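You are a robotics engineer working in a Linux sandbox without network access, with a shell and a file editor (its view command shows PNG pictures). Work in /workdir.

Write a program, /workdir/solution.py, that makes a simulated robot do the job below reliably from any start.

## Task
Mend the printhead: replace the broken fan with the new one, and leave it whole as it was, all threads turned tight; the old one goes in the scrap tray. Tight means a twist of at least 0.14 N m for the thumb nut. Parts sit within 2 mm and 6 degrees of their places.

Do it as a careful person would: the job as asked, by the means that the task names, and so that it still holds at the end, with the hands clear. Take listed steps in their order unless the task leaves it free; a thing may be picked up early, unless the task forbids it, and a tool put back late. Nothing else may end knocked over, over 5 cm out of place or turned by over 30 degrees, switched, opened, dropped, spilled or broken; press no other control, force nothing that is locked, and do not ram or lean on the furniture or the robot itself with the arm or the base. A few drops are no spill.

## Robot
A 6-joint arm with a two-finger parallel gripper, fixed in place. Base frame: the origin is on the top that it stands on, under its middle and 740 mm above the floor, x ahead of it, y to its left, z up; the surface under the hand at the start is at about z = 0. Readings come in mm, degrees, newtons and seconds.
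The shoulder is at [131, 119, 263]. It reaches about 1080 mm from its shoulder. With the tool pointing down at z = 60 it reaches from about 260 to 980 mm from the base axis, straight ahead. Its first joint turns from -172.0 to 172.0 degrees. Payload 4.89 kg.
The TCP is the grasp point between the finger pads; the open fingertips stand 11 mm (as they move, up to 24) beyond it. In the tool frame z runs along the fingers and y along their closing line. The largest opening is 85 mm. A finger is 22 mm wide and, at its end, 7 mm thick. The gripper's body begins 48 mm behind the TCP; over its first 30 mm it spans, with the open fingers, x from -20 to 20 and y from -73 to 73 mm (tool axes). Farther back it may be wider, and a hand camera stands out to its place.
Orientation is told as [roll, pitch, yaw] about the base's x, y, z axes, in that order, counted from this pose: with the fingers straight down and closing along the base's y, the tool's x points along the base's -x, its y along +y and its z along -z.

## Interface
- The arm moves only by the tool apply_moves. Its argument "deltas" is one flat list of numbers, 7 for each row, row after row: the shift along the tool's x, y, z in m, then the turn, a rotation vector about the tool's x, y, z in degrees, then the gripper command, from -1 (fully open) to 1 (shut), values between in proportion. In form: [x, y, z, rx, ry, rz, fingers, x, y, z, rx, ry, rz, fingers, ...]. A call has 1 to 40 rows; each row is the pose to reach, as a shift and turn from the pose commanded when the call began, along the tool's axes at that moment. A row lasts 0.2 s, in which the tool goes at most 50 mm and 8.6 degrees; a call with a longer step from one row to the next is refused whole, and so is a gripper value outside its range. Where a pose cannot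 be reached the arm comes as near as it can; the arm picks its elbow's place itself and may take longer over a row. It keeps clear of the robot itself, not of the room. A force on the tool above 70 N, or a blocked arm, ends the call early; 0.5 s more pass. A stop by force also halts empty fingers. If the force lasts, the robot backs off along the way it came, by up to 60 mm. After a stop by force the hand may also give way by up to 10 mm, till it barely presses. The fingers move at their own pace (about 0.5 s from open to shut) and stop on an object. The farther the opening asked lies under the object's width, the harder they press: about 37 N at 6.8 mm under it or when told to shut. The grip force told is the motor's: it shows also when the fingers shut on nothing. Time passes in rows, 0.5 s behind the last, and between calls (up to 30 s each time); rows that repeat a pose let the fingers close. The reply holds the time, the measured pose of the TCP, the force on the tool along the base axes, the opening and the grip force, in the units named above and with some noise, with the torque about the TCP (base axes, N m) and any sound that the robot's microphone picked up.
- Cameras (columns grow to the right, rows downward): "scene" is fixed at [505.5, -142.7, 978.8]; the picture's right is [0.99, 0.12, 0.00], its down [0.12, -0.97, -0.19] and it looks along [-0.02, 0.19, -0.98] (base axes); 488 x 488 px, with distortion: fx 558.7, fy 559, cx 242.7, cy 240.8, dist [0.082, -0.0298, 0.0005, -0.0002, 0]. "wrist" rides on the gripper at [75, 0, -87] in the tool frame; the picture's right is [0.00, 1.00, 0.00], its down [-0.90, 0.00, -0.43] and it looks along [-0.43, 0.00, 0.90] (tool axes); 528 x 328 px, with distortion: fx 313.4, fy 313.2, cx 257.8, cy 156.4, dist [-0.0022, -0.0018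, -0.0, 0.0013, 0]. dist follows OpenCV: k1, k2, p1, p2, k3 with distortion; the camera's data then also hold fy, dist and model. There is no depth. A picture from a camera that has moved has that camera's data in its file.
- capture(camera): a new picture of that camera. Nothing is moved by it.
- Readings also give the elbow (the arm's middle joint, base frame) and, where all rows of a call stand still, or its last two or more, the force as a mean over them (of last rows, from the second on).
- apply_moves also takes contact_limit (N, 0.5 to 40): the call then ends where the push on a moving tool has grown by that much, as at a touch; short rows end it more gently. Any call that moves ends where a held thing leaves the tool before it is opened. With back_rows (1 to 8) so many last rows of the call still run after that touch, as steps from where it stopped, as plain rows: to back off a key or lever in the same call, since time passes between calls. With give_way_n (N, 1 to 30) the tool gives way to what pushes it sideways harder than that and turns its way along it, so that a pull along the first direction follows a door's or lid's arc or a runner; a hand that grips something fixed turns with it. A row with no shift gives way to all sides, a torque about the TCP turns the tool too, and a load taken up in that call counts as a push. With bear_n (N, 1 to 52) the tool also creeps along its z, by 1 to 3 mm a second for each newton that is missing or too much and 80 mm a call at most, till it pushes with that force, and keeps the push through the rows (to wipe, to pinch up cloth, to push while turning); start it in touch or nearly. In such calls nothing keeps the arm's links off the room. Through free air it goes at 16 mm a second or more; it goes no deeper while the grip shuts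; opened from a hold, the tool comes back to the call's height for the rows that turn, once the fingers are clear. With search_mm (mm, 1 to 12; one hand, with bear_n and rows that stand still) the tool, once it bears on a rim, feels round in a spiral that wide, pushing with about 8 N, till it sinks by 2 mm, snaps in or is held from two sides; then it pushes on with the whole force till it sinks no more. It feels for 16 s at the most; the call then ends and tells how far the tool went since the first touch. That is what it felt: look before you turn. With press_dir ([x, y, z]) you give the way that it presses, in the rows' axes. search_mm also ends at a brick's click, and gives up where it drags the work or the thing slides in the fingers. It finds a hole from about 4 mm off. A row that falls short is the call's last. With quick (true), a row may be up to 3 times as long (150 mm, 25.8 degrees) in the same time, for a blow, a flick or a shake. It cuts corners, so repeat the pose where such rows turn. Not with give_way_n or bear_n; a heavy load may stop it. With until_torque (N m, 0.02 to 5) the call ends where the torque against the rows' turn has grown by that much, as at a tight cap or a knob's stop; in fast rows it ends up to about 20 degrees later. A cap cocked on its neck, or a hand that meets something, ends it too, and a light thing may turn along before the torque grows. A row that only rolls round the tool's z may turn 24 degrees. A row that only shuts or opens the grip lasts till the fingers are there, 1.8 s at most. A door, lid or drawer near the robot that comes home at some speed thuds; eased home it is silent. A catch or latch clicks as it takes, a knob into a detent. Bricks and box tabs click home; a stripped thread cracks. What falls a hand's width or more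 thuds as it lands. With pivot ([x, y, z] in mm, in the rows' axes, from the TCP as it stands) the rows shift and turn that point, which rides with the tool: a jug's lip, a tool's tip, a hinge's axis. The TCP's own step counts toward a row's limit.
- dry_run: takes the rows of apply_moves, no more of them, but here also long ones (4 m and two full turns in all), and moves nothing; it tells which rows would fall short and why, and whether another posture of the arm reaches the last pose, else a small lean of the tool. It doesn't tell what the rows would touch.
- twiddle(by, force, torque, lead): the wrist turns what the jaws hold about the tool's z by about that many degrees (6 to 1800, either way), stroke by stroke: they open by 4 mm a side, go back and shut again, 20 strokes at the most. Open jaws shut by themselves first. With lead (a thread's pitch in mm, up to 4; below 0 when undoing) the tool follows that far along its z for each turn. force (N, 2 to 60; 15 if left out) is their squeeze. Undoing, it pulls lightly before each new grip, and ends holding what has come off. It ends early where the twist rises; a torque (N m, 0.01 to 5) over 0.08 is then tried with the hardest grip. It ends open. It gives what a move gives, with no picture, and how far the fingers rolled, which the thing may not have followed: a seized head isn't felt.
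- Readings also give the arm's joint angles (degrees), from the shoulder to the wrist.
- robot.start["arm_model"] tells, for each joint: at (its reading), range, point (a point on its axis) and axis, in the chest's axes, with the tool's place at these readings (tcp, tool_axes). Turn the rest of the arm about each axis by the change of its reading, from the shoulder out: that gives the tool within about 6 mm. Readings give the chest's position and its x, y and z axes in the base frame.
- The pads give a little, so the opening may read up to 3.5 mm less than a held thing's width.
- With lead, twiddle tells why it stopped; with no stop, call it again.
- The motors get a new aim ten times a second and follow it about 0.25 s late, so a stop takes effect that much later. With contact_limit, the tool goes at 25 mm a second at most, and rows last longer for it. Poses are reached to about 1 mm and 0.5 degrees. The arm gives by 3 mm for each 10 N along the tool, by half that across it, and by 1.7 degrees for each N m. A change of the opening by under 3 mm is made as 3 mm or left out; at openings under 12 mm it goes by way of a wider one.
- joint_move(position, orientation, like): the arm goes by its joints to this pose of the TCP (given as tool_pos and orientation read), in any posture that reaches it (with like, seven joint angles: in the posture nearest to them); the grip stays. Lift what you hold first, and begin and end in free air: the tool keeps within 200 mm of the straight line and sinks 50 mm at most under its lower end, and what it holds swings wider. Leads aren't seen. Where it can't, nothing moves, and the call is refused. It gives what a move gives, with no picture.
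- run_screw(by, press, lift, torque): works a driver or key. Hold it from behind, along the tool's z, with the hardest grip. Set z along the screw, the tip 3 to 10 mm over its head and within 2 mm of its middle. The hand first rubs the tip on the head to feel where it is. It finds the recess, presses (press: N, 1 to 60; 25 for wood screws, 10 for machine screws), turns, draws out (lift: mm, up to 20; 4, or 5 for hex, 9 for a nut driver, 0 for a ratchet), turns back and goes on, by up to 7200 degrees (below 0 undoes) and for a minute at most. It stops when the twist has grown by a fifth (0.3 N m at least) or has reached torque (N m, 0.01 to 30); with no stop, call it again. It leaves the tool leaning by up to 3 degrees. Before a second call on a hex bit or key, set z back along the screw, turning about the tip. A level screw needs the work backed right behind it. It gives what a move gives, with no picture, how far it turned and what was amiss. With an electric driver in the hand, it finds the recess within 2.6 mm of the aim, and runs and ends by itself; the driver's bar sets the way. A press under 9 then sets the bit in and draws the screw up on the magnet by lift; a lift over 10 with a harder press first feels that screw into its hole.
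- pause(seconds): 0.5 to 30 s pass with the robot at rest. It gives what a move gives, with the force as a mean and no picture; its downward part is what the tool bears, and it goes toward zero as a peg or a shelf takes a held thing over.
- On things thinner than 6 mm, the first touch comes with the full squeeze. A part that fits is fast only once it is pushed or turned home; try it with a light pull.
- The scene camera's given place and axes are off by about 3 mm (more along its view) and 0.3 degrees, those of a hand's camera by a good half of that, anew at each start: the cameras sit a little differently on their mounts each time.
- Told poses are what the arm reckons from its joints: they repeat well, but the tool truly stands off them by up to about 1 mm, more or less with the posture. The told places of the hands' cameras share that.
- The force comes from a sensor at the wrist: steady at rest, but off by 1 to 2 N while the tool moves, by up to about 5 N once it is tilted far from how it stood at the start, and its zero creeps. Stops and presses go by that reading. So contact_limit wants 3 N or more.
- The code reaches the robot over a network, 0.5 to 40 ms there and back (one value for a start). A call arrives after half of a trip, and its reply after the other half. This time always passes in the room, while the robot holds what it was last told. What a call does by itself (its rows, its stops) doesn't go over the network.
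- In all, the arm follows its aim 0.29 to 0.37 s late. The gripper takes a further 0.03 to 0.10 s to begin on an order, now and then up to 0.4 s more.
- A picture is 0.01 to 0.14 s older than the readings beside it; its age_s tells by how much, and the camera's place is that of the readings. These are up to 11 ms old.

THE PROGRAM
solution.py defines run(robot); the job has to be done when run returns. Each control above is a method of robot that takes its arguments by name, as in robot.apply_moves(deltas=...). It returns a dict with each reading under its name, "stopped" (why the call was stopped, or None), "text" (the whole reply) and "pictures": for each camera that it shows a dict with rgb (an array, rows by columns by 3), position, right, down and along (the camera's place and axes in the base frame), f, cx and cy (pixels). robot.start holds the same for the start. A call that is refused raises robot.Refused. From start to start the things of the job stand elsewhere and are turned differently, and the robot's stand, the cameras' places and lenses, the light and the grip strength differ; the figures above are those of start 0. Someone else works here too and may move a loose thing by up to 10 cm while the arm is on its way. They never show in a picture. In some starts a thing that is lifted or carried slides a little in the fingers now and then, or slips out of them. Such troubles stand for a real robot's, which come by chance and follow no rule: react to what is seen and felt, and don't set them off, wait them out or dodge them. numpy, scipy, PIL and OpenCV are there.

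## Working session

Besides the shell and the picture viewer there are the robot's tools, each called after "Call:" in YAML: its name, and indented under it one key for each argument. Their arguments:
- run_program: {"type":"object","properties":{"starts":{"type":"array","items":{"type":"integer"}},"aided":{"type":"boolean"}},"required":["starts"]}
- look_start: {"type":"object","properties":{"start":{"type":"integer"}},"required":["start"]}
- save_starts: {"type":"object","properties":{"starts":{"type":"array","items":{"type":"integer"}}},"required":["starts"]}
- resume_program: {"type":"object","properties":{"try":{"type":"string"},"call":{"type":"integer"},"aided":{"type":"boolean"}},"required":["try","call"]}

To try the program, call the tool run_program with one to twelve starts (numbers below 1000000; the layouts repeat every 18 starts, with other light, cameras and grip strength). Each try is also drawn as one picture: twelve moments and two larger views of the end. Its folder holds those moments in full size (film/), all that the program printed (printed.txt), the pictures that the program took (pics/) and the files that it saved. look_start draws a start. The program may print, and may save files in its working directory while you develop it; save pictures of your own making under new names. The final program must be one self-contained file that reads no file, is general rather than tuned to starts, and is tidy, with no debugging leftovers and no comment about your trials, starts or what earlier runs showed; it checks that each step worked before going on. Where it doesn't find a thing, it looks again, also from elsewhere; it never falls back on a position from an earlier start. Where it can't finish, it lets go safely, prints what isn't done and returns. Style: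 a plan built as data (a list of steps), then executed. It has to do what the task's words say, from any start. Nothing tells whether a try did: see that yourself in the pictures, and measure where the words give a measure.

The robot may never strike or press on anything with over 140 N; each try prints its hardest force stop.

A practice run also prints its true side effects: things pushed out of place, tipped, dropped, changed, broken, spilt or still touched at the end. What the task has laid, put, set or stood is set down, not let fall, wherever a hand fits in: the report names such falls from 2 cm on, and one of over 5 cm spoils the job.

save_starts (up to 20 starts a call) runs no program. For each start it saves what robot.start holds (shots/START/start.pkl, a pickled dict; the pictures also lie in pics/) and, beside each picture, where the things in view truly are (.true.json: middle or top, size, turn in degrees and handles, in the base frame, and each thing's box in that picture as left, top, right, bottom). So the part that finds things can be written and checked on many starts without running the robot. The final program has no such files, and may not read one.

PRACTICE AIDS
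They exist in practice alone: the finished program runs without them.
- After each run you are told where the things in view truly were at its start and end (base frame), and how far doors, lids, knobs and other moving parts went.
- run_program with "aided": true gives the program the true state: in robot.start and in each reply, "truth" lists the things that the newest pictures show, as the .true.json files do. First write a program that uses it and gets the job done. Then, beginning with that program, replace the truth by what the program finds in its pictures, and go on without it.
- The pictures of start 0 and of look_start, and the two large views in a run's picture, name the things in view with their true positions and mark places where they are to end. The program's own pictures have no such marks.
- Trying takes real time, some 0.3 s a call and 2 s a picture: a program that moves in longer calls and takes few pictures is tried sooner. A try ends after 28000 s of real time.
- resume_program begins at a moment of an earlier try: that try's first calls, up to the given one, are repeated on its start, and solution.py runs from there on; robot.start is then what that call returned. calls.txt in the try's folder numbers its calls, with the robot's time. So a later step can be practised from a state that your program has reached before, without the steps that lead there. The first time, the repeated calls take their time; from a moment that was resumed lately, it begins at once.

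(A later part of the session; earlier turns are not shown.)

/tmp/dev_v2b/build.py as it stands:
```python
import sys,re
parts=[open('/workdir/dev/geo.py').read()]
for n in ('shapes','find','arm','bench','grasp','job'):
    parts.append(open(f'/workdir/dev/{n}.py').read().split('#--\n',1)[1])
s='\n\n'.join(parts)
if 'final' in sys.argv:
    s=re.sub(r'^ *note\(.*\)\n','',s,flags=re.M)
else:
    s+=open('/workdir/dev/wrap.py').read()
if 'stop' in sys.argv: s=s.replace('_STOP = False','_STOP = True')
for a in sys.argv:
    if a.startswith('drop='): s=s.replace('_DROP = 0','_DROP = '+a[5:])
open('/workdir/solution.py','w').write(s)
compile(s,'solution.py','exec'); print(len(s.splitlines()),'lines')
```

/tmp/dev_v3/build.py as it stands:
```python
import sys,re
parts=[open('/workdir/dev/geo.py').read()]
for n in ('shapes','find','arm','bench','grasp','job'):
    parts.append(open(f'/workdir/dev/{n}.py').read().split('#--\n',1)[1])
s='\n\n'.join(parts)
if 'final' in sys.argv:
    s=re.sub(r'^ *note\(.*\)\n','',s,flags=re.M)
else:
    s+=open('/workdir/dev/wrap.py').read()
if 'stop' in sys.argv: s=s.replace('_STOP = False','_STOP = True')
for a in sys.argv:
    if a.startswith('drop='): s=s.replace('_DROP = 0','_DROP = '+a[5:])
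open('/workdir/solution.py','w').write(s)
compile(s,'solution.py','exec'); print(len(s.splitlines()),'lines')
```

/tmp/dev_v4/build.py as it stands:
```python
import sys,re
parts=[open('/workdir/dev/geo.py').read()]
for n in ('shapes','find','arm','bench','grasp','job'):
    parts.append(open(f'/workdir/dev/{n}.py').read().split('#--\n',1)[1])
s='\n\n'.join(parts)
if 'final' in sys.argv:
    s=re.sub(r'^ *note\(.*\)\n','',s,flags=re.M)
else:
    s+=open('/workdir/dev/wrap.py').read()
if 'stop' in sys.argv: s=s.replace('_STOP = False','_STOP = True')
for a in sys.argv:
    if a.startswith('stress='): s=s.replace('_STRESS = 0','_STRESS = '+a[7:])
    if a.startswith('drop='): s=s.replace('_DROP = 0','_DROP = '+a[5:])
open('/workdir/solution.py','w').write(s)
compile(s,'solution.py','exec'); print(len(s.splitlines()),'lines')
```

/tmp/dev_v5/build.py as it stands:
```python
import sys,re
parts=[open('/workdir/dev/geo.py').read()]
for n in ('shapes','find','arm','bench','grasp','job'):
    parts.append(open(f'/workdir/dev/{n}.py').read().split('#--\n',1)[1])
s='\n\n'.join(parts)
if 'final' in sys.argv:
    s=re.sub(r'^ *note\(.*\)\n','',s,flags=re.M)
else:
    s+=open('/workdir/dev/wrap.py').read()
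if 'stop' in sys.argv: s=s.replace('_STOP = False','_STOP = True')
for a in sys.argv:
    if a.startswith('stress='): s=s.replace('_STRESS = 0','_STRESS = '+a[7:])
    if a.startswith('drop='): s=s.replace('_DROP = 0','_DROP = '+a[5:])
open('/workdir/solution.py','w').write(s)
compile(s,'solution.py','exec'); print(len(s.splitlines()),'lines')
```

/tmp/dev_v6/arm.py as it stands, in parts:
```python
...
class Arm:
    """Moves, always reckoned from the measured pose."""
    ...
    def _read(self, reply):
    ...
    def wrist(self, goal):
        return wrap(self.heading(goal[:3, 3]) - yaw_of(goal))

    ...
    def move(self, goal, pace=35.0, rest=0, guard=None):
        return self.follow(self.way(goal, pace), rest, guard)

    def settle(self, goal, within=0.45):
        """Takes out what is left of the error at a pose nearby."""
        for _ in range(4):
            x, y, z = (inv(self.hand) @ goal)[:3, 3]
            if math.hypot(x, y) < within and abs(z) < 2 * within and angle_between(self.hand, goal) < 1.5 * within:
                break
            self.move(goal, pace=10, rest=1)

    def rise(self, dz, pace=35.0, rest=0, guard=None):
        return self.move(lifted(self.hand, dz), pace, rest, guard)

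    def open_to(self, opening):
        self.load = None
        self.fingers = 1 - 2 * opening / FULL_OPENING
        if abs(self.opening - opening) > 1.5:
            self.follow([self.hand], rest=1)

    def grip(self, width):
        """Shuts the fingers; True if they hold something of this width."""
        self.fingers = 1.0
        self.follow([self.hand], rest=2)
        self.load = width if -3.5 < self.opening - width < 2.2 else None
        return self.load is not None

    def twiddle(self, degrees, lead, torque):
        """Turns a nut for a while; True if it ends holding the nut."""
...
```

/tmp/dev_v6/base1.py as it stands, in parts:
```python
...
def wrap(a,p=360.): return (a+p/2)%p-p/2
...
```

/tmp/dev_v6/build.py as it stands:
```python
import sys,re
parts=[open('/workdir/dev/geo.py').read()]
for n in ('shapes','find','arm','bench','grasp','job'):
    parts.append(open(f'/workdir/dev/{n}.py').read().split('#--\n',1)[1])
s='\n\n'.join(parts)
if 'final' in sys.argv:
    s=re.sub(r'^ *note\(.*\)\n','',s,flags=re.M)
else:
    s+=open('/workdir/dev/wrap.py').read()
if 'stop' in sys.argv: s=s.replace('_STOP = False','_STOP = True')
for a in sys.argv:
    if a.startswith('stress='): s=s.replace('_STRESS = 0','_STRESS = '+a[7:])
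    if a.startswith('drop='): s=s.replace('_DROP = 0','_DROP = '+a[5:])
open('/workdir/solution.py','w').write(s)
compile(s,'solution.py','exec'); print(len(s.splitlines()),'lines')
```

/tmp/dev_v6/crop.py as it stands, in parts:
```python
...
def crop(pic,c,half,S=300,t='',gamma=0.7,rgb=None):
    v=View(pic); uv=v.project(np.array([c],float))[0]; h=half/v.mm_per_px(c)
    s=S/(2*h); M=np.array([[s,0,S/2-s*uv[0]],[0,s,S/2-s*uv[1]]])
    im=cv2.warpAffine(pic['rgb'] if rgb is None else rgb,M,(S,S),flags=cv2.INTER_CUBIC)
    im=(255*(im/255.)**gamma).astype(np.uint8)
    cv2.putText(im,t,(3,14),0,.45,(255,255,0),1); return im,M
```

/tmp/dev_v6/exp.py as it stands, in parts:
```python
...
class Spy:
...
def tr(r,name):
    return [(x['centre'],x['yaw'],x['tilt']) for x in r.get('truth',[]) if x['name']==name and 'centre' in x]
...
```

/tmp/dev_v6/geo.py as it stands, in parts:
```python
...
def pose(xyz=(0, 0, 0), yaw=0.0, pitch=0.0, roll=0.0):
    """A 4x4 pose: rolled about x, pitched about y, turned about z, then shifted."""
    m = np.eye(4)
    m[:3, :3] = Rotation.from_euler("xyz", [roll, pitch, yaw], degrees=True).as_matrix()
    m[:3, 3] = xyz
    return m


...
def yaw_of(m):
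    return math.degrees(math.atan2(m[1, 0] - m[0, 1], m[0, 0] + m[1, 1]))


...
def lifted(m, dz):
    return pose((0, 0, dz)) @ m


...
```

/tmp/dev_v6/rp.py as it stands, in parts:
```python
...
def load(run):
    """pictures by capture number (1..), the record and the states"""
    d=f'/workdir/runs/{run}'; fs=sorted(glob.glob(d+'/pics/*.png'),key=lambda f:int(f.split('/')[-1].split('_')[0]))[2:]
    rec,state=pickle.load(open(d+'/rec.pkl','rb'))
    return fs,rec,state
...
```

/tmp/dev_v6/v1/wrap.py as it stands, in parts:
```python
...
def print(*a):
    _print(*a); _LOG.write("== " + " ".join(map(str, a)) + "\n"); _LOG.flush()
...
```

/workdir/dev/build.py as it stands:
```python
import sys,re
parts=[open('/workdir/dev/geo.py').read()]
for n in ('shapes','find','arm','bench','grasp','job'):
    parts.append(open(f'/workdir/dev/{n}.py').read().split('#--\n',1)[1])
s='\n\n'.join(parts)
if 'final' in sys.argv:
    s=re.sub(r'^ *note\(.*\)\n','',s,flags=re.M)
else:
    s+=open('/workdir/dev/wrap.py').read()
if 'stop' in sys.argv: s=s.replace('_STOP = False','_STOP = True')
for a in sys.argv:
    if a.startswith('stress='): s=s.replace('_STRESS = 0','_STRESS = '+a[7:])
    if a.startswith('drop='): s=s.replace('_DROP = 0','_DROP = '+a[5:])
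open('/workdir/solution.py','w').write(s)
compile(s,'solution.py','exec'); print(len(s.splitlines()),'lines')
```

```bash
cd /workdir; ls; ls dev; cp /tmp/solution_v6.py /workdir/solution.py; wc -l solution.py; cat /tmp/x2.py; cat dev/exp.py
```

```text
dev
pics
runs
shots
solution.py
start0
a.py
arm.py
b.py
base0.py
base1.py
bench.py
build.py
c.py
crop.py
e1.py
e2.py
ed.py
exp.py
find.py
geo.py
grasp.py
job.py
mont.py
p1.py
rect.py
rp.py
shapes.py
slides.py
t1.py
t2.py
t3.py
tr.sh
v1
wrap.py
1884 solution.py
def run(robot):
    spy=Spy(robot); arm=Arm(spy)
    nuts=tr(robot.capture(camera="wrist"),"thumb nut")
    for c,_,_ in nuts:
        def yaw():
            l=[n for n in tr(robot.capture(camera="wrist"),"thumb nut") if abs(n[0][0]-c[0])+abs(n[0][1]-c[1])<5]
            return l[0][1] if l else np.nan
        arm.open_to(34)
        hand=pose((c[0],c[1],112.3),yaw_of(arm.hand))
        arm.move(lifted(hand,26),rest=2); arm.move(hand,pace=4,guard=8); arm.settle(hand,0.6); arm.open_to(29)
        t0=robot.pause(seconds=1)["wrist_torque"][2]; y0=yaw(); arm.grip(22); out=[]
        for k in range(14):
            robot.apply_moves(deltas=[0,0,0,0,0,1.0,1]*3)
            t=robot.pause(seconds=.6)["wrist_torque"][2]-t0; d=wrap(y0-yaw())
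            out.append(f"{t:.2f}/{d:.0f}")
            if d>=4: break
        print("torque/turned:"," ".join(out))
        arm._read(robot.pause(seconds=.5)); arm.open_to(34); arm.rise(26)
import sys,re
# build an experiment: geo+arm + given body
parts=[open('/workdir/dev/geo.py').read(), open('/workdir/dev/arm.py').read().split('#--\n',1)[1]]
parts.append('''
import pickle
np.set_printoptions(precision=1, suppress=True, linewidth=200)
LOG=[]
class Spy:
    def __init__(s,r):
        s.r=r; s.Refused=r.Refused; s.start=dict(r.start); s.last=r.start
        if "tool_pos" not in s.start: s.start.update(r.pause(seconds=.5))
        s.start["pictures"]=r.capture(camera="wrist")["pictures"]
        s.start.setdefault("arm_model",{"point":[[60,0,0]]}); s.start.setdefault("chest position",[0,0,263])
    def __getattr__(s,n):
        def c(**k):
            r=getattr(s.r,n)(**k)
            if n!="capture": s.last=r
            if "out of reach" in r["text"] or r.get("heard") or "left the" in (r.get("stopped") or ""): print("   !!",[l for l in r["text"].split("\\n") if "reach" in l or "heard" in l or "left" in l])
            return r
        return c
def snap(robot,tag,cam="wrist"):
    r=robot.capture(camera=cam); r["reading"]={k:v for k,v in robot.last.items() if k!="pictures"}
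    LOG.append((tag,r)); pickle.dump(LOG,open("log.pkl","wb")); return r
def tr(r,name):
    return [(x['centre'],x['yaw'],x['tilt']) for x in r.get('truth',[]) if x['name']==name and 'centre' in x]
''')
parts.append(open(sys.argv[1]).read())
open('/workdir/solution.py','w').write('\n'.join(parts))
```

```bash
cd /workdir; grep -n "def tighten" -A70 dev/job.py; grep -n "def turn_down" -A70 dev/job.py
```

```text
643:    def tighten(self, name):
644-        """Gives a snug nut the greatest of the final torques that the pads bear without slipping."""
645-        height = self.nut_height_from_above(NUTS[name], -75)
646-        if height is None or height > 1.2:
647-            self.screw_on(name)
648-        for torque in FINAL_TORQUES:
649-            self.go_to_nut(name, 0, -75)
650-            if self.turn_down(100, torque):
651-                return
652-        raise Setback(f"{name} does not get tight")
653-
654-    def inspect(self):
655-        bench = self.bench
656-        look, = self.look_round(bench.head[:2, 3], LOOK_Z, (0,))
657-        heights = [bench.nut_height(look, stud) for stud in STUDS]
658-        if any(height is None or height > 1.2 for height in heights):
659-            raise Setback("a nut is not down on the guard")
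660-
661-    # -- after a setback, and at the end
662-
663-    def straighten(self):
664-        """Lifts a leaning hand and brings it upright, which gives the arm its full reach back."""
665-        arm = self.arm
666-        if tilt_of(arm.hand) > 15:
667-            upright = pose((*arm.at[:2], max(arm.at[2], self.bench.level + LOOK_Z)), yaw_of(arm.hand))
668-            arm.move(upright, pace=10, guard=10)
669-
670-    def empty_hand(self):
671-        """Sets down what is held, or notes where it was lost."""
672-        if self.held is not None and self.arm.load is None:
673-            self.bench.lose(self.held, self.arm.hand @ self.in_hand)
674-            self.held = None
675-        self.straighten()
676-        if self.held is not None:
677-            self.see_held()
678-            self.lay_aside()
679-
680-    def withdraw(self):
681-        """Takes the hand clear; a part for which no place was found is set down right here."""
682-        arm = self.arm
683-        if arm.load is not None:
684-            arm.rise(self.bench.level + 15 - arm.at[2], pace=3, guard=5)
685-            arm.open_to(arm.load + PLAY)
686-        arm.rise(max(0.0, self.bench.level + 250 - arm.at[2]))
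687-
688-
689-PLAN = [
690-    ("find the printhead", Job.find_head, ()),
691-    ("feel the bench's height", Job.feel_bench, ()),
692-    ("measure the printhead", Job.measure_head, ()),
693-    ("find the scrap tray", Job.find, ("tray",)),
694-    ("find the new fan", Job.find, ("new fan",)),
695-    ("note what else stands on the bench", Job.note_fixtures, ()),
696-    ("undo the first nut", Job.unscrew, ("nut 1",)),
697-    ("lay the first nut aside", Job.take_off, ("nut 1",)),
698-    ("undo the second nut", Job.unscrew, ("nut 2",)),
699-    ("lay the second nut aside", Job.take_off, ("nut 2",)),
700-    ("take the guard off", Job.take_off, ("guard",)),
701-    ("take the duct off", Job.take_off, ("duct",)),
702-    ("put the broken fan in the scrap tray", Job.scrap, ("old fan",)),
703-    ("fit the new fan", Job.mount, ("new fan",)),
704-    ("fit the duct", Job.mount, ("duct",)),
705-    ("fit the guard", Job.mount, ("guard",)),
706-    ("screw the first nut on", Job.screw_on, ("nut 1",)),
707-    ("screw the second nut on", Job.screw_on, ("nut 2",)),
708-    ("tighten the first nut", Job.tighten, ("nut 1",)),
709-    ("tighten the second nut", Job.tighten, ("nut 2",)),
710-    ("inspect the printhead", Job.inspect, ()),
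711-]
712-PATIENCE = 20
713-
612:    def turn_down(self, degrees, torque):
613-        """Turns the nut between the fingers clockwise; True if the twist rose to this torque."""
614-        self.arm.twiddle(degrees, PITCH, torque)
615-        reached = "rose to the torque" in self.arm.stopped
616-        self.arm.open_to(33)
617-        return reached
618-
619-    def screw_on(self, name):
620-        bench, stud = self.bench, NUTS[name]
621-        height, was_snug = None, False
622-        if apart(self.locate(name), bench.seat(name, stud)) < 3:
623-            height = self.nut_height_from_above(stud, -75)
624-        if height is None:
625-            self.start_nut(name)
626-        for _ in range(8):
627-            if height is not None:
628-                self.go_to_nut(name, height, -75)
629-            snug = self.turn_down(1800, SNUG_TORQUE)
630-            height = bench.nut_height(bench.look(), stud)
631-            if height is None:
632-                bench.lose(name)
633-                raise Setback(f"{name} has left its stud")
634-            bench.remember(name, lifted(bench.seat(name, stud), height))
635-            if snug and height < 1.2:
636-                return
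637-            if snug and was_snug:
638-                self.unscrew(name)
639-                raise Setback(f"{name} has jammed above its seat")
640-            was_snug = snug
641-        raise Setback(f"{name} does not get down onto the guard")
642-
643-    def tighten(self, name):
644-        """Gives a snug nut the greatest of the final torques that the pads bear without slipping."""
645-        height = self.nut_height_from_above(NUTS[name], -75)
646-        if height is None or height > 1.2:
647-            self.screw_on(name)
648-        for torque in FINAL_TORQUES:
649-            self.go_to_nut(name, 0, -75)
650-            if self.turn_down(100, torque):
651-                return
652-        raise Setback(f"{name} does not get tight")
653-
654-    def inspect(self):
655-        bench = self.bench
656-        look, = self.look_round(bench.head[:2, 3], LOOK_Z, (0,))
657-        heights = [bench.nut_height(look, stud) for stud in STUDS]
658-        if any(height is None or height > 1.2 for height in heights):
659-            raise Setback("a nut is not down on the guard")
660-
661-    # -- after a setback, and at the end
662-
663-    def straighten(self):
664-        """Lifts a leaning hand and brings it upright, which gives the arm its full reach back."""
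665-        arm = self.arm
666-        if tilt_of(arm.hand) > 15:
667-            upright = pose((*arm.at[:2], max(arm.at[2], self.bench.level + LOOK_Z)), yaw_of(arm.hand))
668-            arm.move(upright, pace=10, guard=10)
669-
670-    def empty_hand(self):
671-        """Sets down what is held, or notes where it was lost."""
672-        if self.held is not None and self.arm.load is None:
673-            self.bench.lose(self.held, self.arm.hand @ self.in_hand)
674-            self.held = None
675-        self.straighten()
676-        if self.held is not None:
677-            self.see_held()
678-            self.lay_aside()
679-
680-    def withdraw(self):
681-        """Takes the hand clear; a part for which no place was found is set down right here."""
682-        arm = self.arm
```

```bash
cd /workdir; grep -n "def twiddle" -A25 dev/arm.py; grep -n "def grip" -A22 dev/arm.py; grep -n "def open_to" -A16 dev/arm.py; grep -n "def go_to_nut" -A22 dev/job.py; grep -n "PITCH" dev/*.py | head; tail -25 runs/046_start126/calls.txt | cut -c1-220; ls runs | tail -5
```

```text
177:    def twiddle(self, degrees, lead, torque):
178-        """Turns a nut for a while; True if it ends holding the nut."""
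179-        self.load = None
180-        reply = self.robot.twiddle(by=degrees, lead=math.copysign(lead, degrees), force=15, torque=torque)
181-        self._read(reply)
182-        holding = reply["finger_force"] > 5 and self.opening > 12
183-        self.load = self.opening if holding else None
184-        self.fingers = 1.0 if holding else 1 - 2 * max(self.opening, 32) / FULL_OPENING
185-        return holding
170:    def grip(self, width):
171-        """Shuts the fingers; True if they hold something of this width."""
172-        self.fingers = 1.0
173-        self.follow([self.hand], rest=2)
174-        self.load = width if -3.5 < self.opening - width < 2.2 else None
175-        return self.load is not None
176-
177-    def twiddle(self, degrees, lead, torque):
178-        """Turns a nut for a while; True if it ends holding the nut."""
179-        self.load = None
180-        reply = self.robot.twiddle(by=degrees, lead=math.copysign(lead, degrees), force=15, torque=torque)
181-        self._read(reply)
182-        holding = reply["finger_force"] > 5 and self.opening > 12
183-        self.load = self.opening if holding else None
184-        self.fingers = 1.0 if holding else 1 - 2 * max(self.opening, 32) / FULL_OPENING
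185-        return holding
164:    def open_to(self, opening):
165-        self.load = None
166-        self.fingers = 1 - 2 * opening / FULL_OPENING
167-        if abs(self.opening - opening) > 1.5:
168-            self.follow([self.hand], rest=1)
169-
170-    def grip(self, width):
171-        """Shuts the fingers; True if they hold something of this width."""
172-        self.fingers = 1.0
173-        self.follow([self.hand], rest=2)
174-        self.load = width if -3.5 < self.opening - width < 2.2 else None
175-        return self.load is not None
176-
177-    def twiddle(self, degrees, lead, torque):
178-        """Turns a nut for a while; True if it ends holding the nut."""
179-        self.load = None
180-        reply = self.robot.twiddle(by=degrees, lead=math.copysign(lead, degrees), force=15, torque=torque)
454:    def go_to_nut(self, name, height, wrist):
455-        hand = self.at_nut(NUTS[name], height, wrist)
456-        self.bench.remember(name, lifted(self.bench.seat(name, NUTS[name]), height))
457-        if not self.arm.move(hand, pace=4, guard=8):
458-            raise Setback(f"the fingers met something on the way to {name}")
459-        self.arm.settle(hand, within=0.6)
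460-        self.arm.open_to(29)
461-
462-    def unscrew(self, name):
463-        """Undoes a nut and lays it aside. One that stalls at the thread's end is simply lifted off."""
464-        arm, bench, stud = self.arm, self.bench, NUTS[name]
465-        height = self.nut_height_from_above(stud, 75)
466-        for _ in range(8):
467-            if height is None:
468-                return bench.lose(name)
469-            at_end = "too hard" in arm.stopped and height > ON_TIP - 1
470-            self.go_to_nut(name, height, 75)
471-            if arm.grip(22) if at_end else arm.twiddle(-1800, PITCH, 0.5):
472-                self.hold(name, pose((0, 0, 3.5 - finger_reach(22))))
473-                if arm.rise(10, pace=3, guard=8):
474-                    return self.lay_aside()
475-                self.held = None
476-                arm.open_to(34)
dev/job.py:5:PITCH = 0.8
dev/job.py:471:            if arm.grip(22) if at_end else arm.twiddle(-1800, PITCH, 0.5):
dev/job.py:614:        self.arm.twiddle(degrees, PITCH, torque)
406 940.7 s apply_moves
407 941.8 s apply_moves
408 1011.3 s twiddle
409 1011.3 s capture
410 1012.7 s apply_moves
411 1012.7 s dry_run
412 1017.4 s apply_moves
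413 1017.4 s capture
414 1019.6 s apply_moves
415 1020.8 s apply_moves
416 1033.1 s twiddle
417 1034.3 s apply_moves
418 1034.3 s dry_run
419 1036.4 s apply_moves
420 1036.4 s capture
421 1038.6 s apply_moves
422 1039.7 s apply_moves
423 1040.9 s apply_moves
424 1052.1 s twiddle
425 1053.5 s apply_moves
426 1053.5 s dry_run
427 1053.6 s dry_run
428 1057.0 s apply_moves
429 1057.1 s capture
430 1058.7 s apply_moves
046_start131
046_start132
046_start133
047_start126
048_start129
```

```bash
cd /workdir; cat > /tmp/x3.py <<'EOF'
def run(robot):
    spy=Spy(robot); arm=Arm(spy)
    nuts=tr(robot.capture(camera="wrist"),"thumb nut")
    for c,_,_ in nuts:
        def yaw():
            l=[n for n in tr(robot.capture(camera="wrist"),"thumb nut") if abs(n[0][0]-c[0])+abs(n[0][1]-c[1])<5]
            return l[0][1] if l else np.nan
        arm.open_to(34)
        hand=pose((c[0],c[1],112.3),yaw_of(arm.hand))
        arm.move(lifted(hand,26),rest=2); arm.move(hand,pace=4,guard=8); arm.settle(hand,0.6); arm.open_to(29)
        print("nut",np.round(c,1))
        for limit in (0.10,0.14,0.17,0.20):
            y0=yaw(); arm.grip(22); y1=yaw()
            r0=robot.pause(seconds=1)
            rows=[]
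            for k in range(40): rows+= [0,0,0,0,0,0.5*(k+1),1]
            r=robot.apply_moves(deltas=rows,until_torque=limit)
            y2=yaw()
            print(f"  limit {limit}: hand turned {wrap(r0['orientation'][2]-r['orientation'][2]):.1f}, nut by grip {wrap(y0-y1):.1f}, nut by turn {wrap(y1-y2):.1f}, torque {r['wrist_torque'][2]-r0['wrist_torque'][2]:.3f}, stopped: {r['stopped']}")
            arm._read(r); arm.open_to(29)
        arm._read(robot.pause(seconds=.5)); arm.open_to(34); arm.rise(26)
EOF
python3 dev/exp.py /tmp/x3.py
```

```text
(no output)
```

Call:
resume_program:
  try: "046_start126"
  call: 430
  aided: true

```text
start 126: the program ran to its end; ended at 1131 s after 71 calls; force stops 0; side effects: none; picture: runs/049_start126/film.png
truly, at the start (base frame, mm): new fan middle [582.0, 179.0, 8.0], turned -107.0 degrees; fan duct middle [470.0, 130.0, 68.0], turned 0.0 degrees; fan guard middle [460.0, 130.0, 79.0], turned 0.0 degrees; thumb nut middle [480.0, 150.0, 91.0], turned 0.0 degrees; thumb nut middle [440.0, 110.0, 91.0], turned 0.0 degrees; broken fan middle [460.0, 130.0, 54.0], turned 0.0 degrees; scrap tray top [644.0, 32.0, 4.0], turned 138.0 degrees; scrap tray middle [644.0, 32.0, 15.0], turned 138.0 degrees
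truly, at the end (base frame, mm): new fan middle [460.0, 130.0, 53.0], turned -90.0 degrees; fan duct middle [470.0, 130.0, 68.0], turned 0.0 degrees; fan guard middle [460.0, 130.0, 79.0], turned 0.0 degrees; thumb nut middle [480.0, 150.0, 91.0], turned 12.0 degrees; thumb nut middle [440.0, 110.0, 91.0], turned 100.0 degrees; broken fan middle [645.0, 31.0, 12.0], turned -42.0 degrees; scrap tray top [644.0, 32.0, 4.0], turned 138.0 degrees; scrap tray middle [644.0, 32.0, 15.0], turned 138.0 degrees; leaflet middle [384.0, 369.0, 133.0], turned 9.0 degrees
nut [480. 150.  91.]
  limit 0.1: hand turned 0.3, nut by grip -1.0, nut by turn 1.0, torque 0.040, stopped: stopped in row 3: the torque grew by the amount asked; the commanded pose is now the measured one
  limit 0.14: hand turned 0.3, nut by grip 0.0, nut by turn 0.0, torque -0.050, stopped: stopped in row 3: the torque grew by the amount asked; the commanded pose is now the measured one
  limit 0.17: hand turned 0.7, nut by grip 0.0, nut by turn 1.0, torque -0.040, stopped: stopped in row 4: the torque grew by the amount asked; the commanded pose is now the measured one
  limit 0.2: hand turned 0.6, nut by grip 0.0, nut by turn 1.0, torque -0.140, stopped: stopped in row 4: the torque grew by the amount asked; the commanded pose is now the measured one
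nut [440. 110.  91.]
  limit 0.1: hand turned 0.3, nut by grip 0.0, nut by turn 0.0, torque -0.170, stopped: stopped in row 4: the torque grew by the amount asked; the commanded pose is now the measured one
  limit 0.14: hand turned 0.2, nut by grip 0.0, nut by turn 0.0, torque -0.200, stopped: stopped in row 3: the torque grew by the amount asked; the commanded pose is now the measured one
  limit 0.17: hand turned 19.7, nut by grip 0.0, nut by turn 4.0, torque 0.070, stopped: None
  limit 0.2: hand turned 0.4, nut by grip 0.0, nut by turn 0.0, torque -0.180, stopped: stopped in row 3: the torque grew by the amount asked; the commanded pose is now the measured one
```

```bash
cd /workdir; cat > /tmp/x4.py <<'EOF'
def run(robot):
    spy=Spy(robot); arm=Arm(spy)
    nuts=tr(robot.capture(camera="wrist"),"thumb nut")
    for c,_,_ in nuts:
        def yaw():
            l=[n for n in tr(robot.capture(camera="wrist"),"thumb nut") if abs(n[0][0]-c[0])+abs(n[0][1]-c[1])<5]
            return l[0][1] if l else np.nan
        arm.open_to(34)
        hand=pose((c[0],c[1],112.3),yaw_of(arm.hand))
        def back():
            arm.open_to(33); arm.move(hand,pace=4,guard=8); arm.settle(hand,0.6); arm.open_to(29)
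        arm.move(lifted(hand,26),rest=2); back()
        y0=yaw(); print("nut",np.round(c,1),"yaw as left by the program",y0)
        for limit in (0.14,0.14,0.2):
            arm.twiddle(40,0.8,limit); print(f"  twiddle {limit}: nut now {wrap(y0-yaw()):+.0f} tighter; {arm.stopped[:70]}"); back()
        arm.grip(22)
        rows=[]
        for k in range(40): rows+= [0,0,0,0,0,-2.0*(k+1),1]
        r=robot.apply_moves(deltas=rows); arm._read(r); print(f"  undone 80: nut now {wrap(y0-yaw()):+.0f}", r['stopped']); back()
        arm.grip(22)
        r=robot.apply_moves(deltas=rows); arm._read(r); print(f"  undone 80: nut now {wrap(y0-yaw()):+.0f}", r['stopped']); back()
        for limit in (0.03,0.03,0.06,0.06,0.1,0.1,0.14,0.14,0.17,0.17,0.2,0.2,0.26):
            arm.twiddle(200,0.8,limit); print(f"  twiddle {limit}: nut now {wrap(y0-yaw()):+.0f}; {arm.stopped[:70]}"); back()
        arm._read(robot.pause(seconds=.5)); arm.open_to(34); arm.rise(26)
EOF
python3 dev/exp.py /tmp/x4.py
```

```text
(no output)
```

Call:
resume_program:
  try: "046_start126"
  call: 430
  aided: true

```text
start 126: the program ran to its end; ended at 1615 s after 198 calls; force stops 0; side effects: none; picture: runs/050_start126/film.png
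truly, at the start (base frame, mm): new fan middle [582.0, 179.0, 8.0], turned -107.0 degrees; fan duct middle [470.0, 130.0, 68.0], turned 0.0 degrees; fan guard middle [460.0, 130.0, 79.0], turned 0.0 degrees; thumb nut middle [480.0, 150.0, 91.0], turned 0.0 degrees; thumb nut middle [440.0, 110.0, 91.0], turned 0.0 degrees; broken fan middle [460.0, 130.0, 54.0], turned 0.0 degrees; scrap tray top [644.0, 32.0, 4.0], turned 138.0 degrees; scrap tray middle [644.0, 32.0, 15.0], turned 138.0 degrees
truly, at the end (base frame, mm): new fan middle [460.0, 130.0, 53.0], turned -90.0 degrees; fan duct middle [470.0, 130.0, 68.0], turned 0.0 degrees; fan guard middle [460.0, 130.0, 79.0], turned 0.0 degrees; thumb nut middle [480.0, 150.0, 91.0], turned 14.0 degrees; thumb nut middle [440.0, 110.0, 91.0], turned 105.0 degrees; broken fan middle [645.0, 31.0, 12.0], turned -42.0 degrees; scrap tray top [644.0, 32.0, 4.0], turned 138.0 degrees; scrap tray middle [644.0, 32.0, 15.0], turned 138.0 degrees; leaflet middle [384.0, 369.0, 133.0], turned 9.0 degrees
 undone 80: nut now -157 None
  twiddle 0.03: nut now -52; the twist at the wrist rose to the torque asked for
  twiddle 0.03: nut now -50; the twist at the wrist rose to the torque asked for
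  twiddle 0.06: nut now -37; the twist at the wrist rose to the torque asked for
  twiddle 0.06: nut now -36; the twist at the wrist rose to the torque asked for
  twiddle 0.1: nut now -34; the twist at the wrist rose to the torque asked for
  twiddle 0.1: nut now -32; the twist at the wrist rose to the torque asked for
  twiddle 0.14: nut now -12; the twist at the wrist rose to the torque asked for
  twiddle 0.14: nut now -17; the twist at the wrist rose to the torque asked for
  twiddle 0.17: nut now -16; the twist at the wrist rose to the torque asked for
  twiddle 0.17: nut now -16; the twist at the wrist rose to the torque asked for
  twiddle 0.2: nut now -9; the twist at the wrist rose to the torque asked for
  twiddle 0.2: nut now -15; the twist at the wrist rose to the torque asked for
  twiddle 0.26: nut now -2; the twist at the wrist rose to the torque asked for
nut [440. 110.  91.] yaw as left by the program 104.0
  twiddle 0.14: nut now +0 tighter; the twist at the wrist rose to the torque asked for
  twiddle 0.14: nut now -1 tighter; the twist at the wrist rose to the torque asked for
  twiddle 0.2: nut now +0 tighter; the twist at the wrist rose to the torque asked for
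  undone 80: nut now -75 None
  undone 80: nut now -154 None
  twiddle 0.03: nut now -53; the twist at the wrist rose to the torque asked for
  twiddle 0.03: nut now -52; the twist at the wrist rose to the torque asked for
  twiddle 0.06: nut now -36; the twist at the wrist rose to the torque asked for
  twiddle 0.06: nut now -37; the twist at the wrist rose to the torque asked for
  twiddle 0.1: nut now -34; the twist at the wrist rose to the torque asked for
  twiddle 0.1: nut now -32; the twist at the wrist rose to the torque asked for
  twiddle 0.14: nut now -23; the twist at the wrist rose to the torque asked for
  twiddle 0.14: nut now -6; the twist at the wrist rose to the torque asked for
  twiddle 0.17: nut now -12; the twist at the wrist rose to the torque asked for
  twiddle 0.17: nut now -12; the twist at the wrist rose to the torque asked for
  twiddle 0.2: nut now -7; the twist at the wrist rose to the torque asked for
  twiddle 0.2: nut now -4; the twist at the wrist rose to the torque asked for
  twiddle 0.26: nut now -1; the twist at the wrist rose to the torque asked for
```

```bash
cd /workdir; cat > /tmp/x5.py <<'EOF'
def run(robot):
    spy=Spy(robot); arm=Arm(spy)
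    nuts=tr(robot.capture(camera="wrist"),"thumb nut")
    for c,_,_ in nuts:
        def yaw():
            l=[n for n in tr(robot.capture(camera="wrist"),"thumb nut") if abs(n[0][0]-c[0])+abs(n[0][1]-c[1])<5]
            return l[0][1] if l else np.nan
        arm.open_to(34)
        hand=pose((c[0],c[1],112.3),yaw_of(arm.hand))
        def back():
            arm.open_to(33); arm.move(hand,pace=4,guard=8); arm.settle(hand,0.6); arm.open_to(29)
        arm.move(lifted(hand,26),rest=2); back()
        y0=yaw(); out=[]
        def tw(by,limit):
            arm.twiddle(by,0.8,limit); out.append(f"{limit}:{wrap(y0-yaw()):+.0f}{'' if 'rose to the torque' in arm.stopped else '(no stop)'}"); back()
        tw(40,0.14); tw(40,0.2)
        arm.grip(22)
        rows=[]
        for k in range(40): rows+= [0,0,0,0,0,-2.0*(k+1),1]
        r=robot.apply_moves(deltas=rows); arm._read(r); out.append(f"| undone {wrap(y0-yaw()):+.0f} |"); back()
        tw(200,0.03); tw(200,0.14)
        print("nut",np.round(c)," ".join(out))
        arm._read(robot.pause(seconds=.5)); arm.open_to(34); arm.rise(26)
EOF
python3 dev/exp.py /tmp/x5.py; grep -E "twiddle 0.(14|2):" runs/050_start126/printed.txt | head -3; for s in 124 125 127 128 129 130 131 132 133; do echo -n "$s: "; tail -1 runs/046_start$s/calls.txt; done
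```

```text
  twiddle 0.14: nut now -1 tighter; the twist at the wrist rose to the torque asked for
  twiddle 0.14: nut now -1 tighter; the twist at the wrist rose to the torque asked for
  twiddle 0.2: nut now +0 tighter; the twist at the wrist rose to the torque asked for
124: 505 1188.7 s apply_moves
125: 480 1035.5 s apply_moves
127: 412 1021.5 s apply_moves
128: 529 1050.6 s apply_moves
129: 372 1061.8 s apply_moves
130: 395 1030.7 s apply_moves
131: 466 1048.0 s apply_moves
132: 395 1057.8 s apply_moves
133: 418 1029.3 s apply_moves
```

Call:
resume_program:
  try: "046_start129"
  call: 372
  aided: true

```text
start 129: the program ran to its end; ended at 1230 s after 61 calls; force stops 0; side effects: none; picture: runs/051_start129/film.png
truly, at the start (base frame, mm): new fan middle [303.0, 674.0, 8.0], turned -111.0 degrees; fan duct middle [180.0, 780.0, 68.0], turned -90.0 degrees; fan guard middle [180.0, 790.0, 79.0], turned -90.0 degrees; thumb nut middle [200.0, 770.0, 91.0], turned -90.0 degrees; thumb nut middle [160.0, 810.0, 91.0], turned -90.0 degrees; broken fan middle [180.0, 790.0, 54.0], turned -90.0 degrees; scrap tray top [108.0, 581.0, 4.0], turned 18.0 degrees; scrap tray middle [108.0, 581.0, 15.0], turned 18.0 degrees
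truly, at the end (base frame, mm): new fan middle [180.0, 790.0, 53.0], turned -90.0 degrees; fan duct middle [180.0, 781.0, 68.0], turned -90.0 degrees; fan guard middle [180.0, 790.0, 79.0], turned -90.0 degrees; thumb nut middle [200.0, 770.0, 91.0], turned -41.0 degrees; thumb nut middle [160.0, 810.0, 91.0], turned 74.0 degrees; broken fan middle [108.0, 582.0, 12.0], turned -162.0 degrees; scrap tray top [108.0, 581.0, 4.0], turned 18.0 degrees; scrap tray middle [108.0, 581.0, 15.0], turned 18.0 degrees; leaflet middle [501.0, 841.0, 133.0], turned -80.0 degrees
nut [200. 770.  91.] 0.14:-6 0.2:-5 | undone -84 | 0.03:-55 0.14:-22
nut [160. 810.  91.] 0.14:+1 0.2:+3 | undone -63 | 0.03:-60 0.14:-18
```

Call:
resume_program:
  try: "046_start124"
  call: 505
  aided: true

```text
start 124: the program ran to its end; ended at 1359 s after 66 calls; force stops 0; side effects: none; picture: runs/052_start124/film.png
truly, at the start (base frame, mm): new fan middle [443.0, 214.0, 8.0], turned 61.0 degrees; fan duct middle [520.0, 80.0, 68.0], turned 0.0 degrees; fan guard middle [510.0, 80.0, 79.0], turned 0.0 degrees; thumb nut middle [530.0, 100.0, 91.0], turned 0.0 degrees; thumb nut middle [490.0, 60.0, 91.0], turned 0.0 degrees; broken fan middle [510.0, 80.0, 54.0], turned 0.0 degrees; scrap tray top [770.0, 85.0, 4.0], turned 0.0 degrees; scrap tray middle [770.0, 85.0, 15.0], turned 0.0 degrees; leaflet middle [603.0, 388.0, 133.0], turned 0.0 degrees
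truly, at the end (base frame, mm): new fan middle [510.0, 80.0, 53.0], turned 0.0 degrees; fan duct middle [520.0, 80.0, 68.0], turned 0.0 degrees; fan guard middle [510.0, 80.0, 79.0], turned 0.0 degrees; thumb nut middle [530.0, 100.0, 91.0], turned 89.0 degrees; thumb nut middle [490.0, 60.0, 91.0], turned 24.0 degrees; broken fan middle [771.0, 85.0, 12.0], turned 0.0 degrees; scrap tray top [770.0, 85.0, 4.0], turned 0.0 degrees; scrap tray middle [770.0, 85.0, 15.0], turned 0.0 degrees; leaflet middle [603.0, 388.0, 133.0], turned 0.0 degrees
nut [530. 100.  91.] 0.14:+2 0.2:+2 | undone -78 | 0.03:-52 0.14:-18
nut [490.  60.  91.] 0.14:-4 0.2:-4 | undone -84 | 0.03:-66 0.14:-24
```

Call:
resume_program:
  try: "046_start132"
  call: 395
  aided: true

```text
start 132: the program ran to its end; ended at 1219 s after 62 calls; force stops 0; side effects: none; picture: runs/053_start132/film.png
truly, at the start (base frame, mm): new fan middle [467.0, -314.0, 8.0], turned 53.0 degrees; fan duct middle [353.0, -311.0, 68.0], turned -45.0 degrees; fan guard middle [346.0, -304.0, 79.0], turned -45.0 degrees; thumb nut middle [375.0, -304.0, 91.0], turned -45.0 degrees; thumb nut middle [318.0, -304.0, 91.0], turned -45.0 degrees; broken fan middle [346.0, -304.0, 54.0], turned -45.0 degrees; scrap tray top [433.0, -455.0, 4.0], turned 69.0 degrees; scrap tray middle [433.0, -455.0, 15.0], turned 69.0 degrees
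truly, at the end (base frame, mm): new fan middle [346.0, -305.0, 53.0], turned 45.0 degrees; fan duct middle [353.0, -311.0, 68.0], turned -45.0 degrees; fan guard middle [346.0, -304.0, 79.0], turned -45.0 degrees; thumb nut middle [375.0, -304.0, 91.0], turned -97.0 degrees; thumb nut middle [318.0, -304.0, 91.0], turned -25.0 degrees; broken fan middle [434.0, -456.0, 12.0], turned -111.0 degrees; scrap tray top [433.0, -455.0, 4.0], turned 69.0 degrees; scrap tray middle [433.0, -455.0, 15.0], turned 69.0 degrees; leaflet middle [603.0, -144.0, 133.0], turned -37.0 degrees
nut [ 375. -304.   91.] 0.14:+2 0.2:+3 | undone -71 | 0.03:-57 0.14:-21
nut [ 318. -304.   91.] 0.14:-3 0.2:+0 | undone -79 | 0.03:-55 0.14:-15
```

```bash
cd /workdir; python3 dev/build.py final; diff solution.py /tmp/solution_v6.py && echo same; ls runs/046_start126 runs/046_start126/pics | head -40; ls runs/046_start126/pics | wc -l; grep -n -i "symmetr\|quarter" solution.py | head -20; cat shots/0/pics/*scene*.true.json 2>/dev/null | head -c 2500
```

```text
1884 lines
same
runs/046_start126:
calls.txt
film
film.png
pics
printed.txt
solution.py

runs/046_start126/pics:
000_scene.json
000_scene.png
000_wrist.json
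000_wrist.png
001_scene.json
001_scene.png
006_wrist.json
006_wrist.png
010_wrist.json
010_wrist.png
015_wrist.json
015_wrist.png
019_wrist.json
019_wrist.png
070_wrist.json
070_wrist.png
075_wrist.json
075_wrist.png
079_wrist.json
079_wrist.png
084_wrist.json
084_wrist.png
088_wrist.json
088_wrist.png
093_wrist.json
093_wrist.png
098_wrist.json
098_wrist.png
102_wrist.json
102_wrist.png
107_wrist.json
162
{"time_s": 0.0, "things": [{"name": "new fan", "centre": [582.0, 179.0, 8.0], "size": [50.0, 50.0, 15.0], "yaw": -107.0, "tilt": 0, "foot_top_z": [0.0, 15.0], "box": [289, 158, 326, 194]}, {"name": "fan duct", "centre": [470.0, 130.0, 68.0], "size": [73.0, 54.0, 14.0], "yaw": 0.0, "tilt": 0, "foot_top_z": [61.0, 75.0], "box": [219, 167, 264, 202]}, {"name": "fan guard", "centre": [460.0, 130.0, 79.0], "size": [50.0, 50.0, 9.0], "yaw": 0.0, "tilt": 0, "foot_top_z": [75.0, 84.0], "box": [222, 166, 252, 199]}, {"name": "thumb nut", "centre": [480.0, 150.0, 91.0], "size": [22.0, 22.0, 15.0], "yaw": 0.0, "tilt": 0, "foot_top_z": [84.0, 99.0], "box": [244, 163, 257, 177]}, {"name": "thumb nut", "centre": [440.0, 110.0, 91.0], "size": [22.0, 22.0, 15.0], "yaw": 0.0, "tilt": 0, "foot_top_z": [84.0, 99.0], "box": [216, 183, 231, 197]}, {"name": "broken fan", "centre": [460.0, 130.0, 54.0], "size": [50.0, 50.0, 15.0], "yaw": 0.0, "tilt": 0, "foot_top_z": [46.0, 61.0], "box": [222, 177, 250, 203]}, {"name": "scrap tray", "top": [644.0, 32.0, 4.0], "size": [98.0, 108.0], "yaw": 138.0}, {"name": "scrap tray", "centre": [644.0, 32.0, 15.0], "size": [110.0, 120.0, 30.0], "yaw": 138.0, "tilt": 0, "foot_top_z": [0.0, 30.0], "box": [288, 212, 383, 306]}]}
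```

View /workdir/runs/046_start126/film.png

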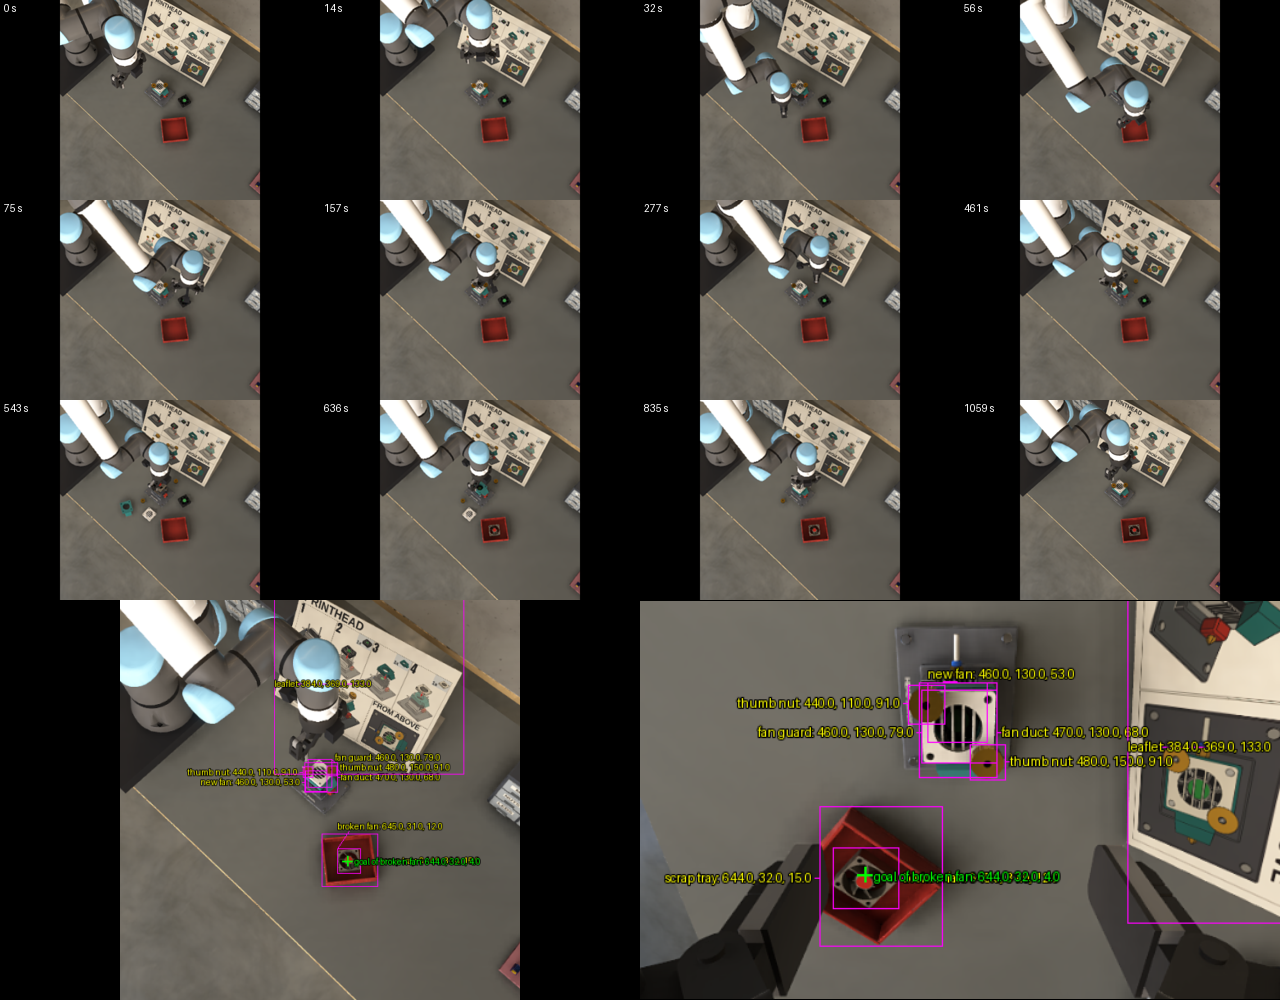

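```bash
cd /workdir; python3 - <<'EOF'
import json,glob,numpy as np,cv2
from PIL import Image
out=[]
best=[]
for f in sorted(glob.glob('runs/046_start126/pics/*wrist.json')):
    d=json.load(open(f))
    p=np.array(d['position']); R=np.array([d['right'],d['down'],d['along']])
    for name,c in (('new',(582,179,15)),('head',(460,130,61)),('leaf',(384,369,133))):
        v=R@(np.array(c)-p)
        if v[2]<=0: continue
        u=d['cx']+d['f']*v[0]/v[2]; w=d['cy']+d['f']*v[1]/v[2]
        if 60<u<470 and 50<w<280: best.append((name,int(f.split('/')[-1][:3]),round(v[2]),round(u),round(w)))
print([b for b in best if b[0]=='new' and b[2]<230])
print([b for b in best if b[0]=='leaf'][:20])
print([b[:3] for b in best if b[0]=='head' and b[2]<200])
EOF
```

```text
[('new', 84, 196, 62, 52), ('new', 102, 218, 263, 123), ('new', 107, 220, 258, 131), ('new', 112, 218, 252, 125), ('new', 118, 222, 408, 127), ('new', 158, 181, 81, 250), ('new', 291, 150, 262, 180), ('new', 297, 118, 263, 229), ('new', 377, 177, 79, 256), ('new', 402, 223, 386, 211), ('new', 441, 225, 459, 224)]
[('leaf', 6, 393, 167, 269), ('leaf', 10, 345, 460, 196)]
[('head', 70, 176), ('head', 75, 176), ('head', 79, 177), ('head', 84, 177), ('head', 112, 189), ('head', 118, 185), ('head', 126, 162), ('head', 133, 165), ('head', 139, 170), ('head', 162, 172), ('head', 167, 155), ('head', 174, 156), ('head', 182, 160), ('head', 201, 177), ('head', 204, 146), ('head', 233, 165), ('head', 236, 131), ('head', 268, 165), ('head', 271, 119), ('head', 302, 166), ('head', 308, 162), ('head', 314, 162), ('head', 318, 162), ('head', 320, 119), ('head', 324, 156), ('head', 338, 164), ('head', 341, 160), ('head', 343, 131), ('head', 346, 167), ('head', 361, 164), ('head', 365, 161), ('head', 367, 144), ('head', 370, 180), ('head',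 385, 158), ('head', 391, 155), ('head', 393, 150), ('head', 396, 168), ('head', 402, 157), ('head', 416, 182), ('head', 421, 180), ('head', 423, 174), ('head', 430, 178), ('head', 432, 172), ('head', 435, 145), ('head', 441, 158), ('head', 445, 170), ('head', 452, 191), ('head', 461, 177)]
```

```bash
cd /workdir; python3 - <<'EOF'
from PIL import Image
P='runs/046_start126/pics/%03d_wrist.png'
im=Image.new('RGB',(1400,900))
def put(n,box,at,size): im.paste(Image.open(P%n).crop(box).resize(size,Image.LANCZOS),at)
put(297,(163,128,363,328),(0,0),(450,450))
put(271,(163,128,363,328),(460,0),(450,450))
put(324,(163,60,363,260),(920,0),(450,450))
put(6,(0,0,528,328),(0,460),(700,435))
put(10,(0,0,528,328),(700,460),(700,435))
im.save('/tmp/sym.png')
EOF
```

```text
(no output)
```

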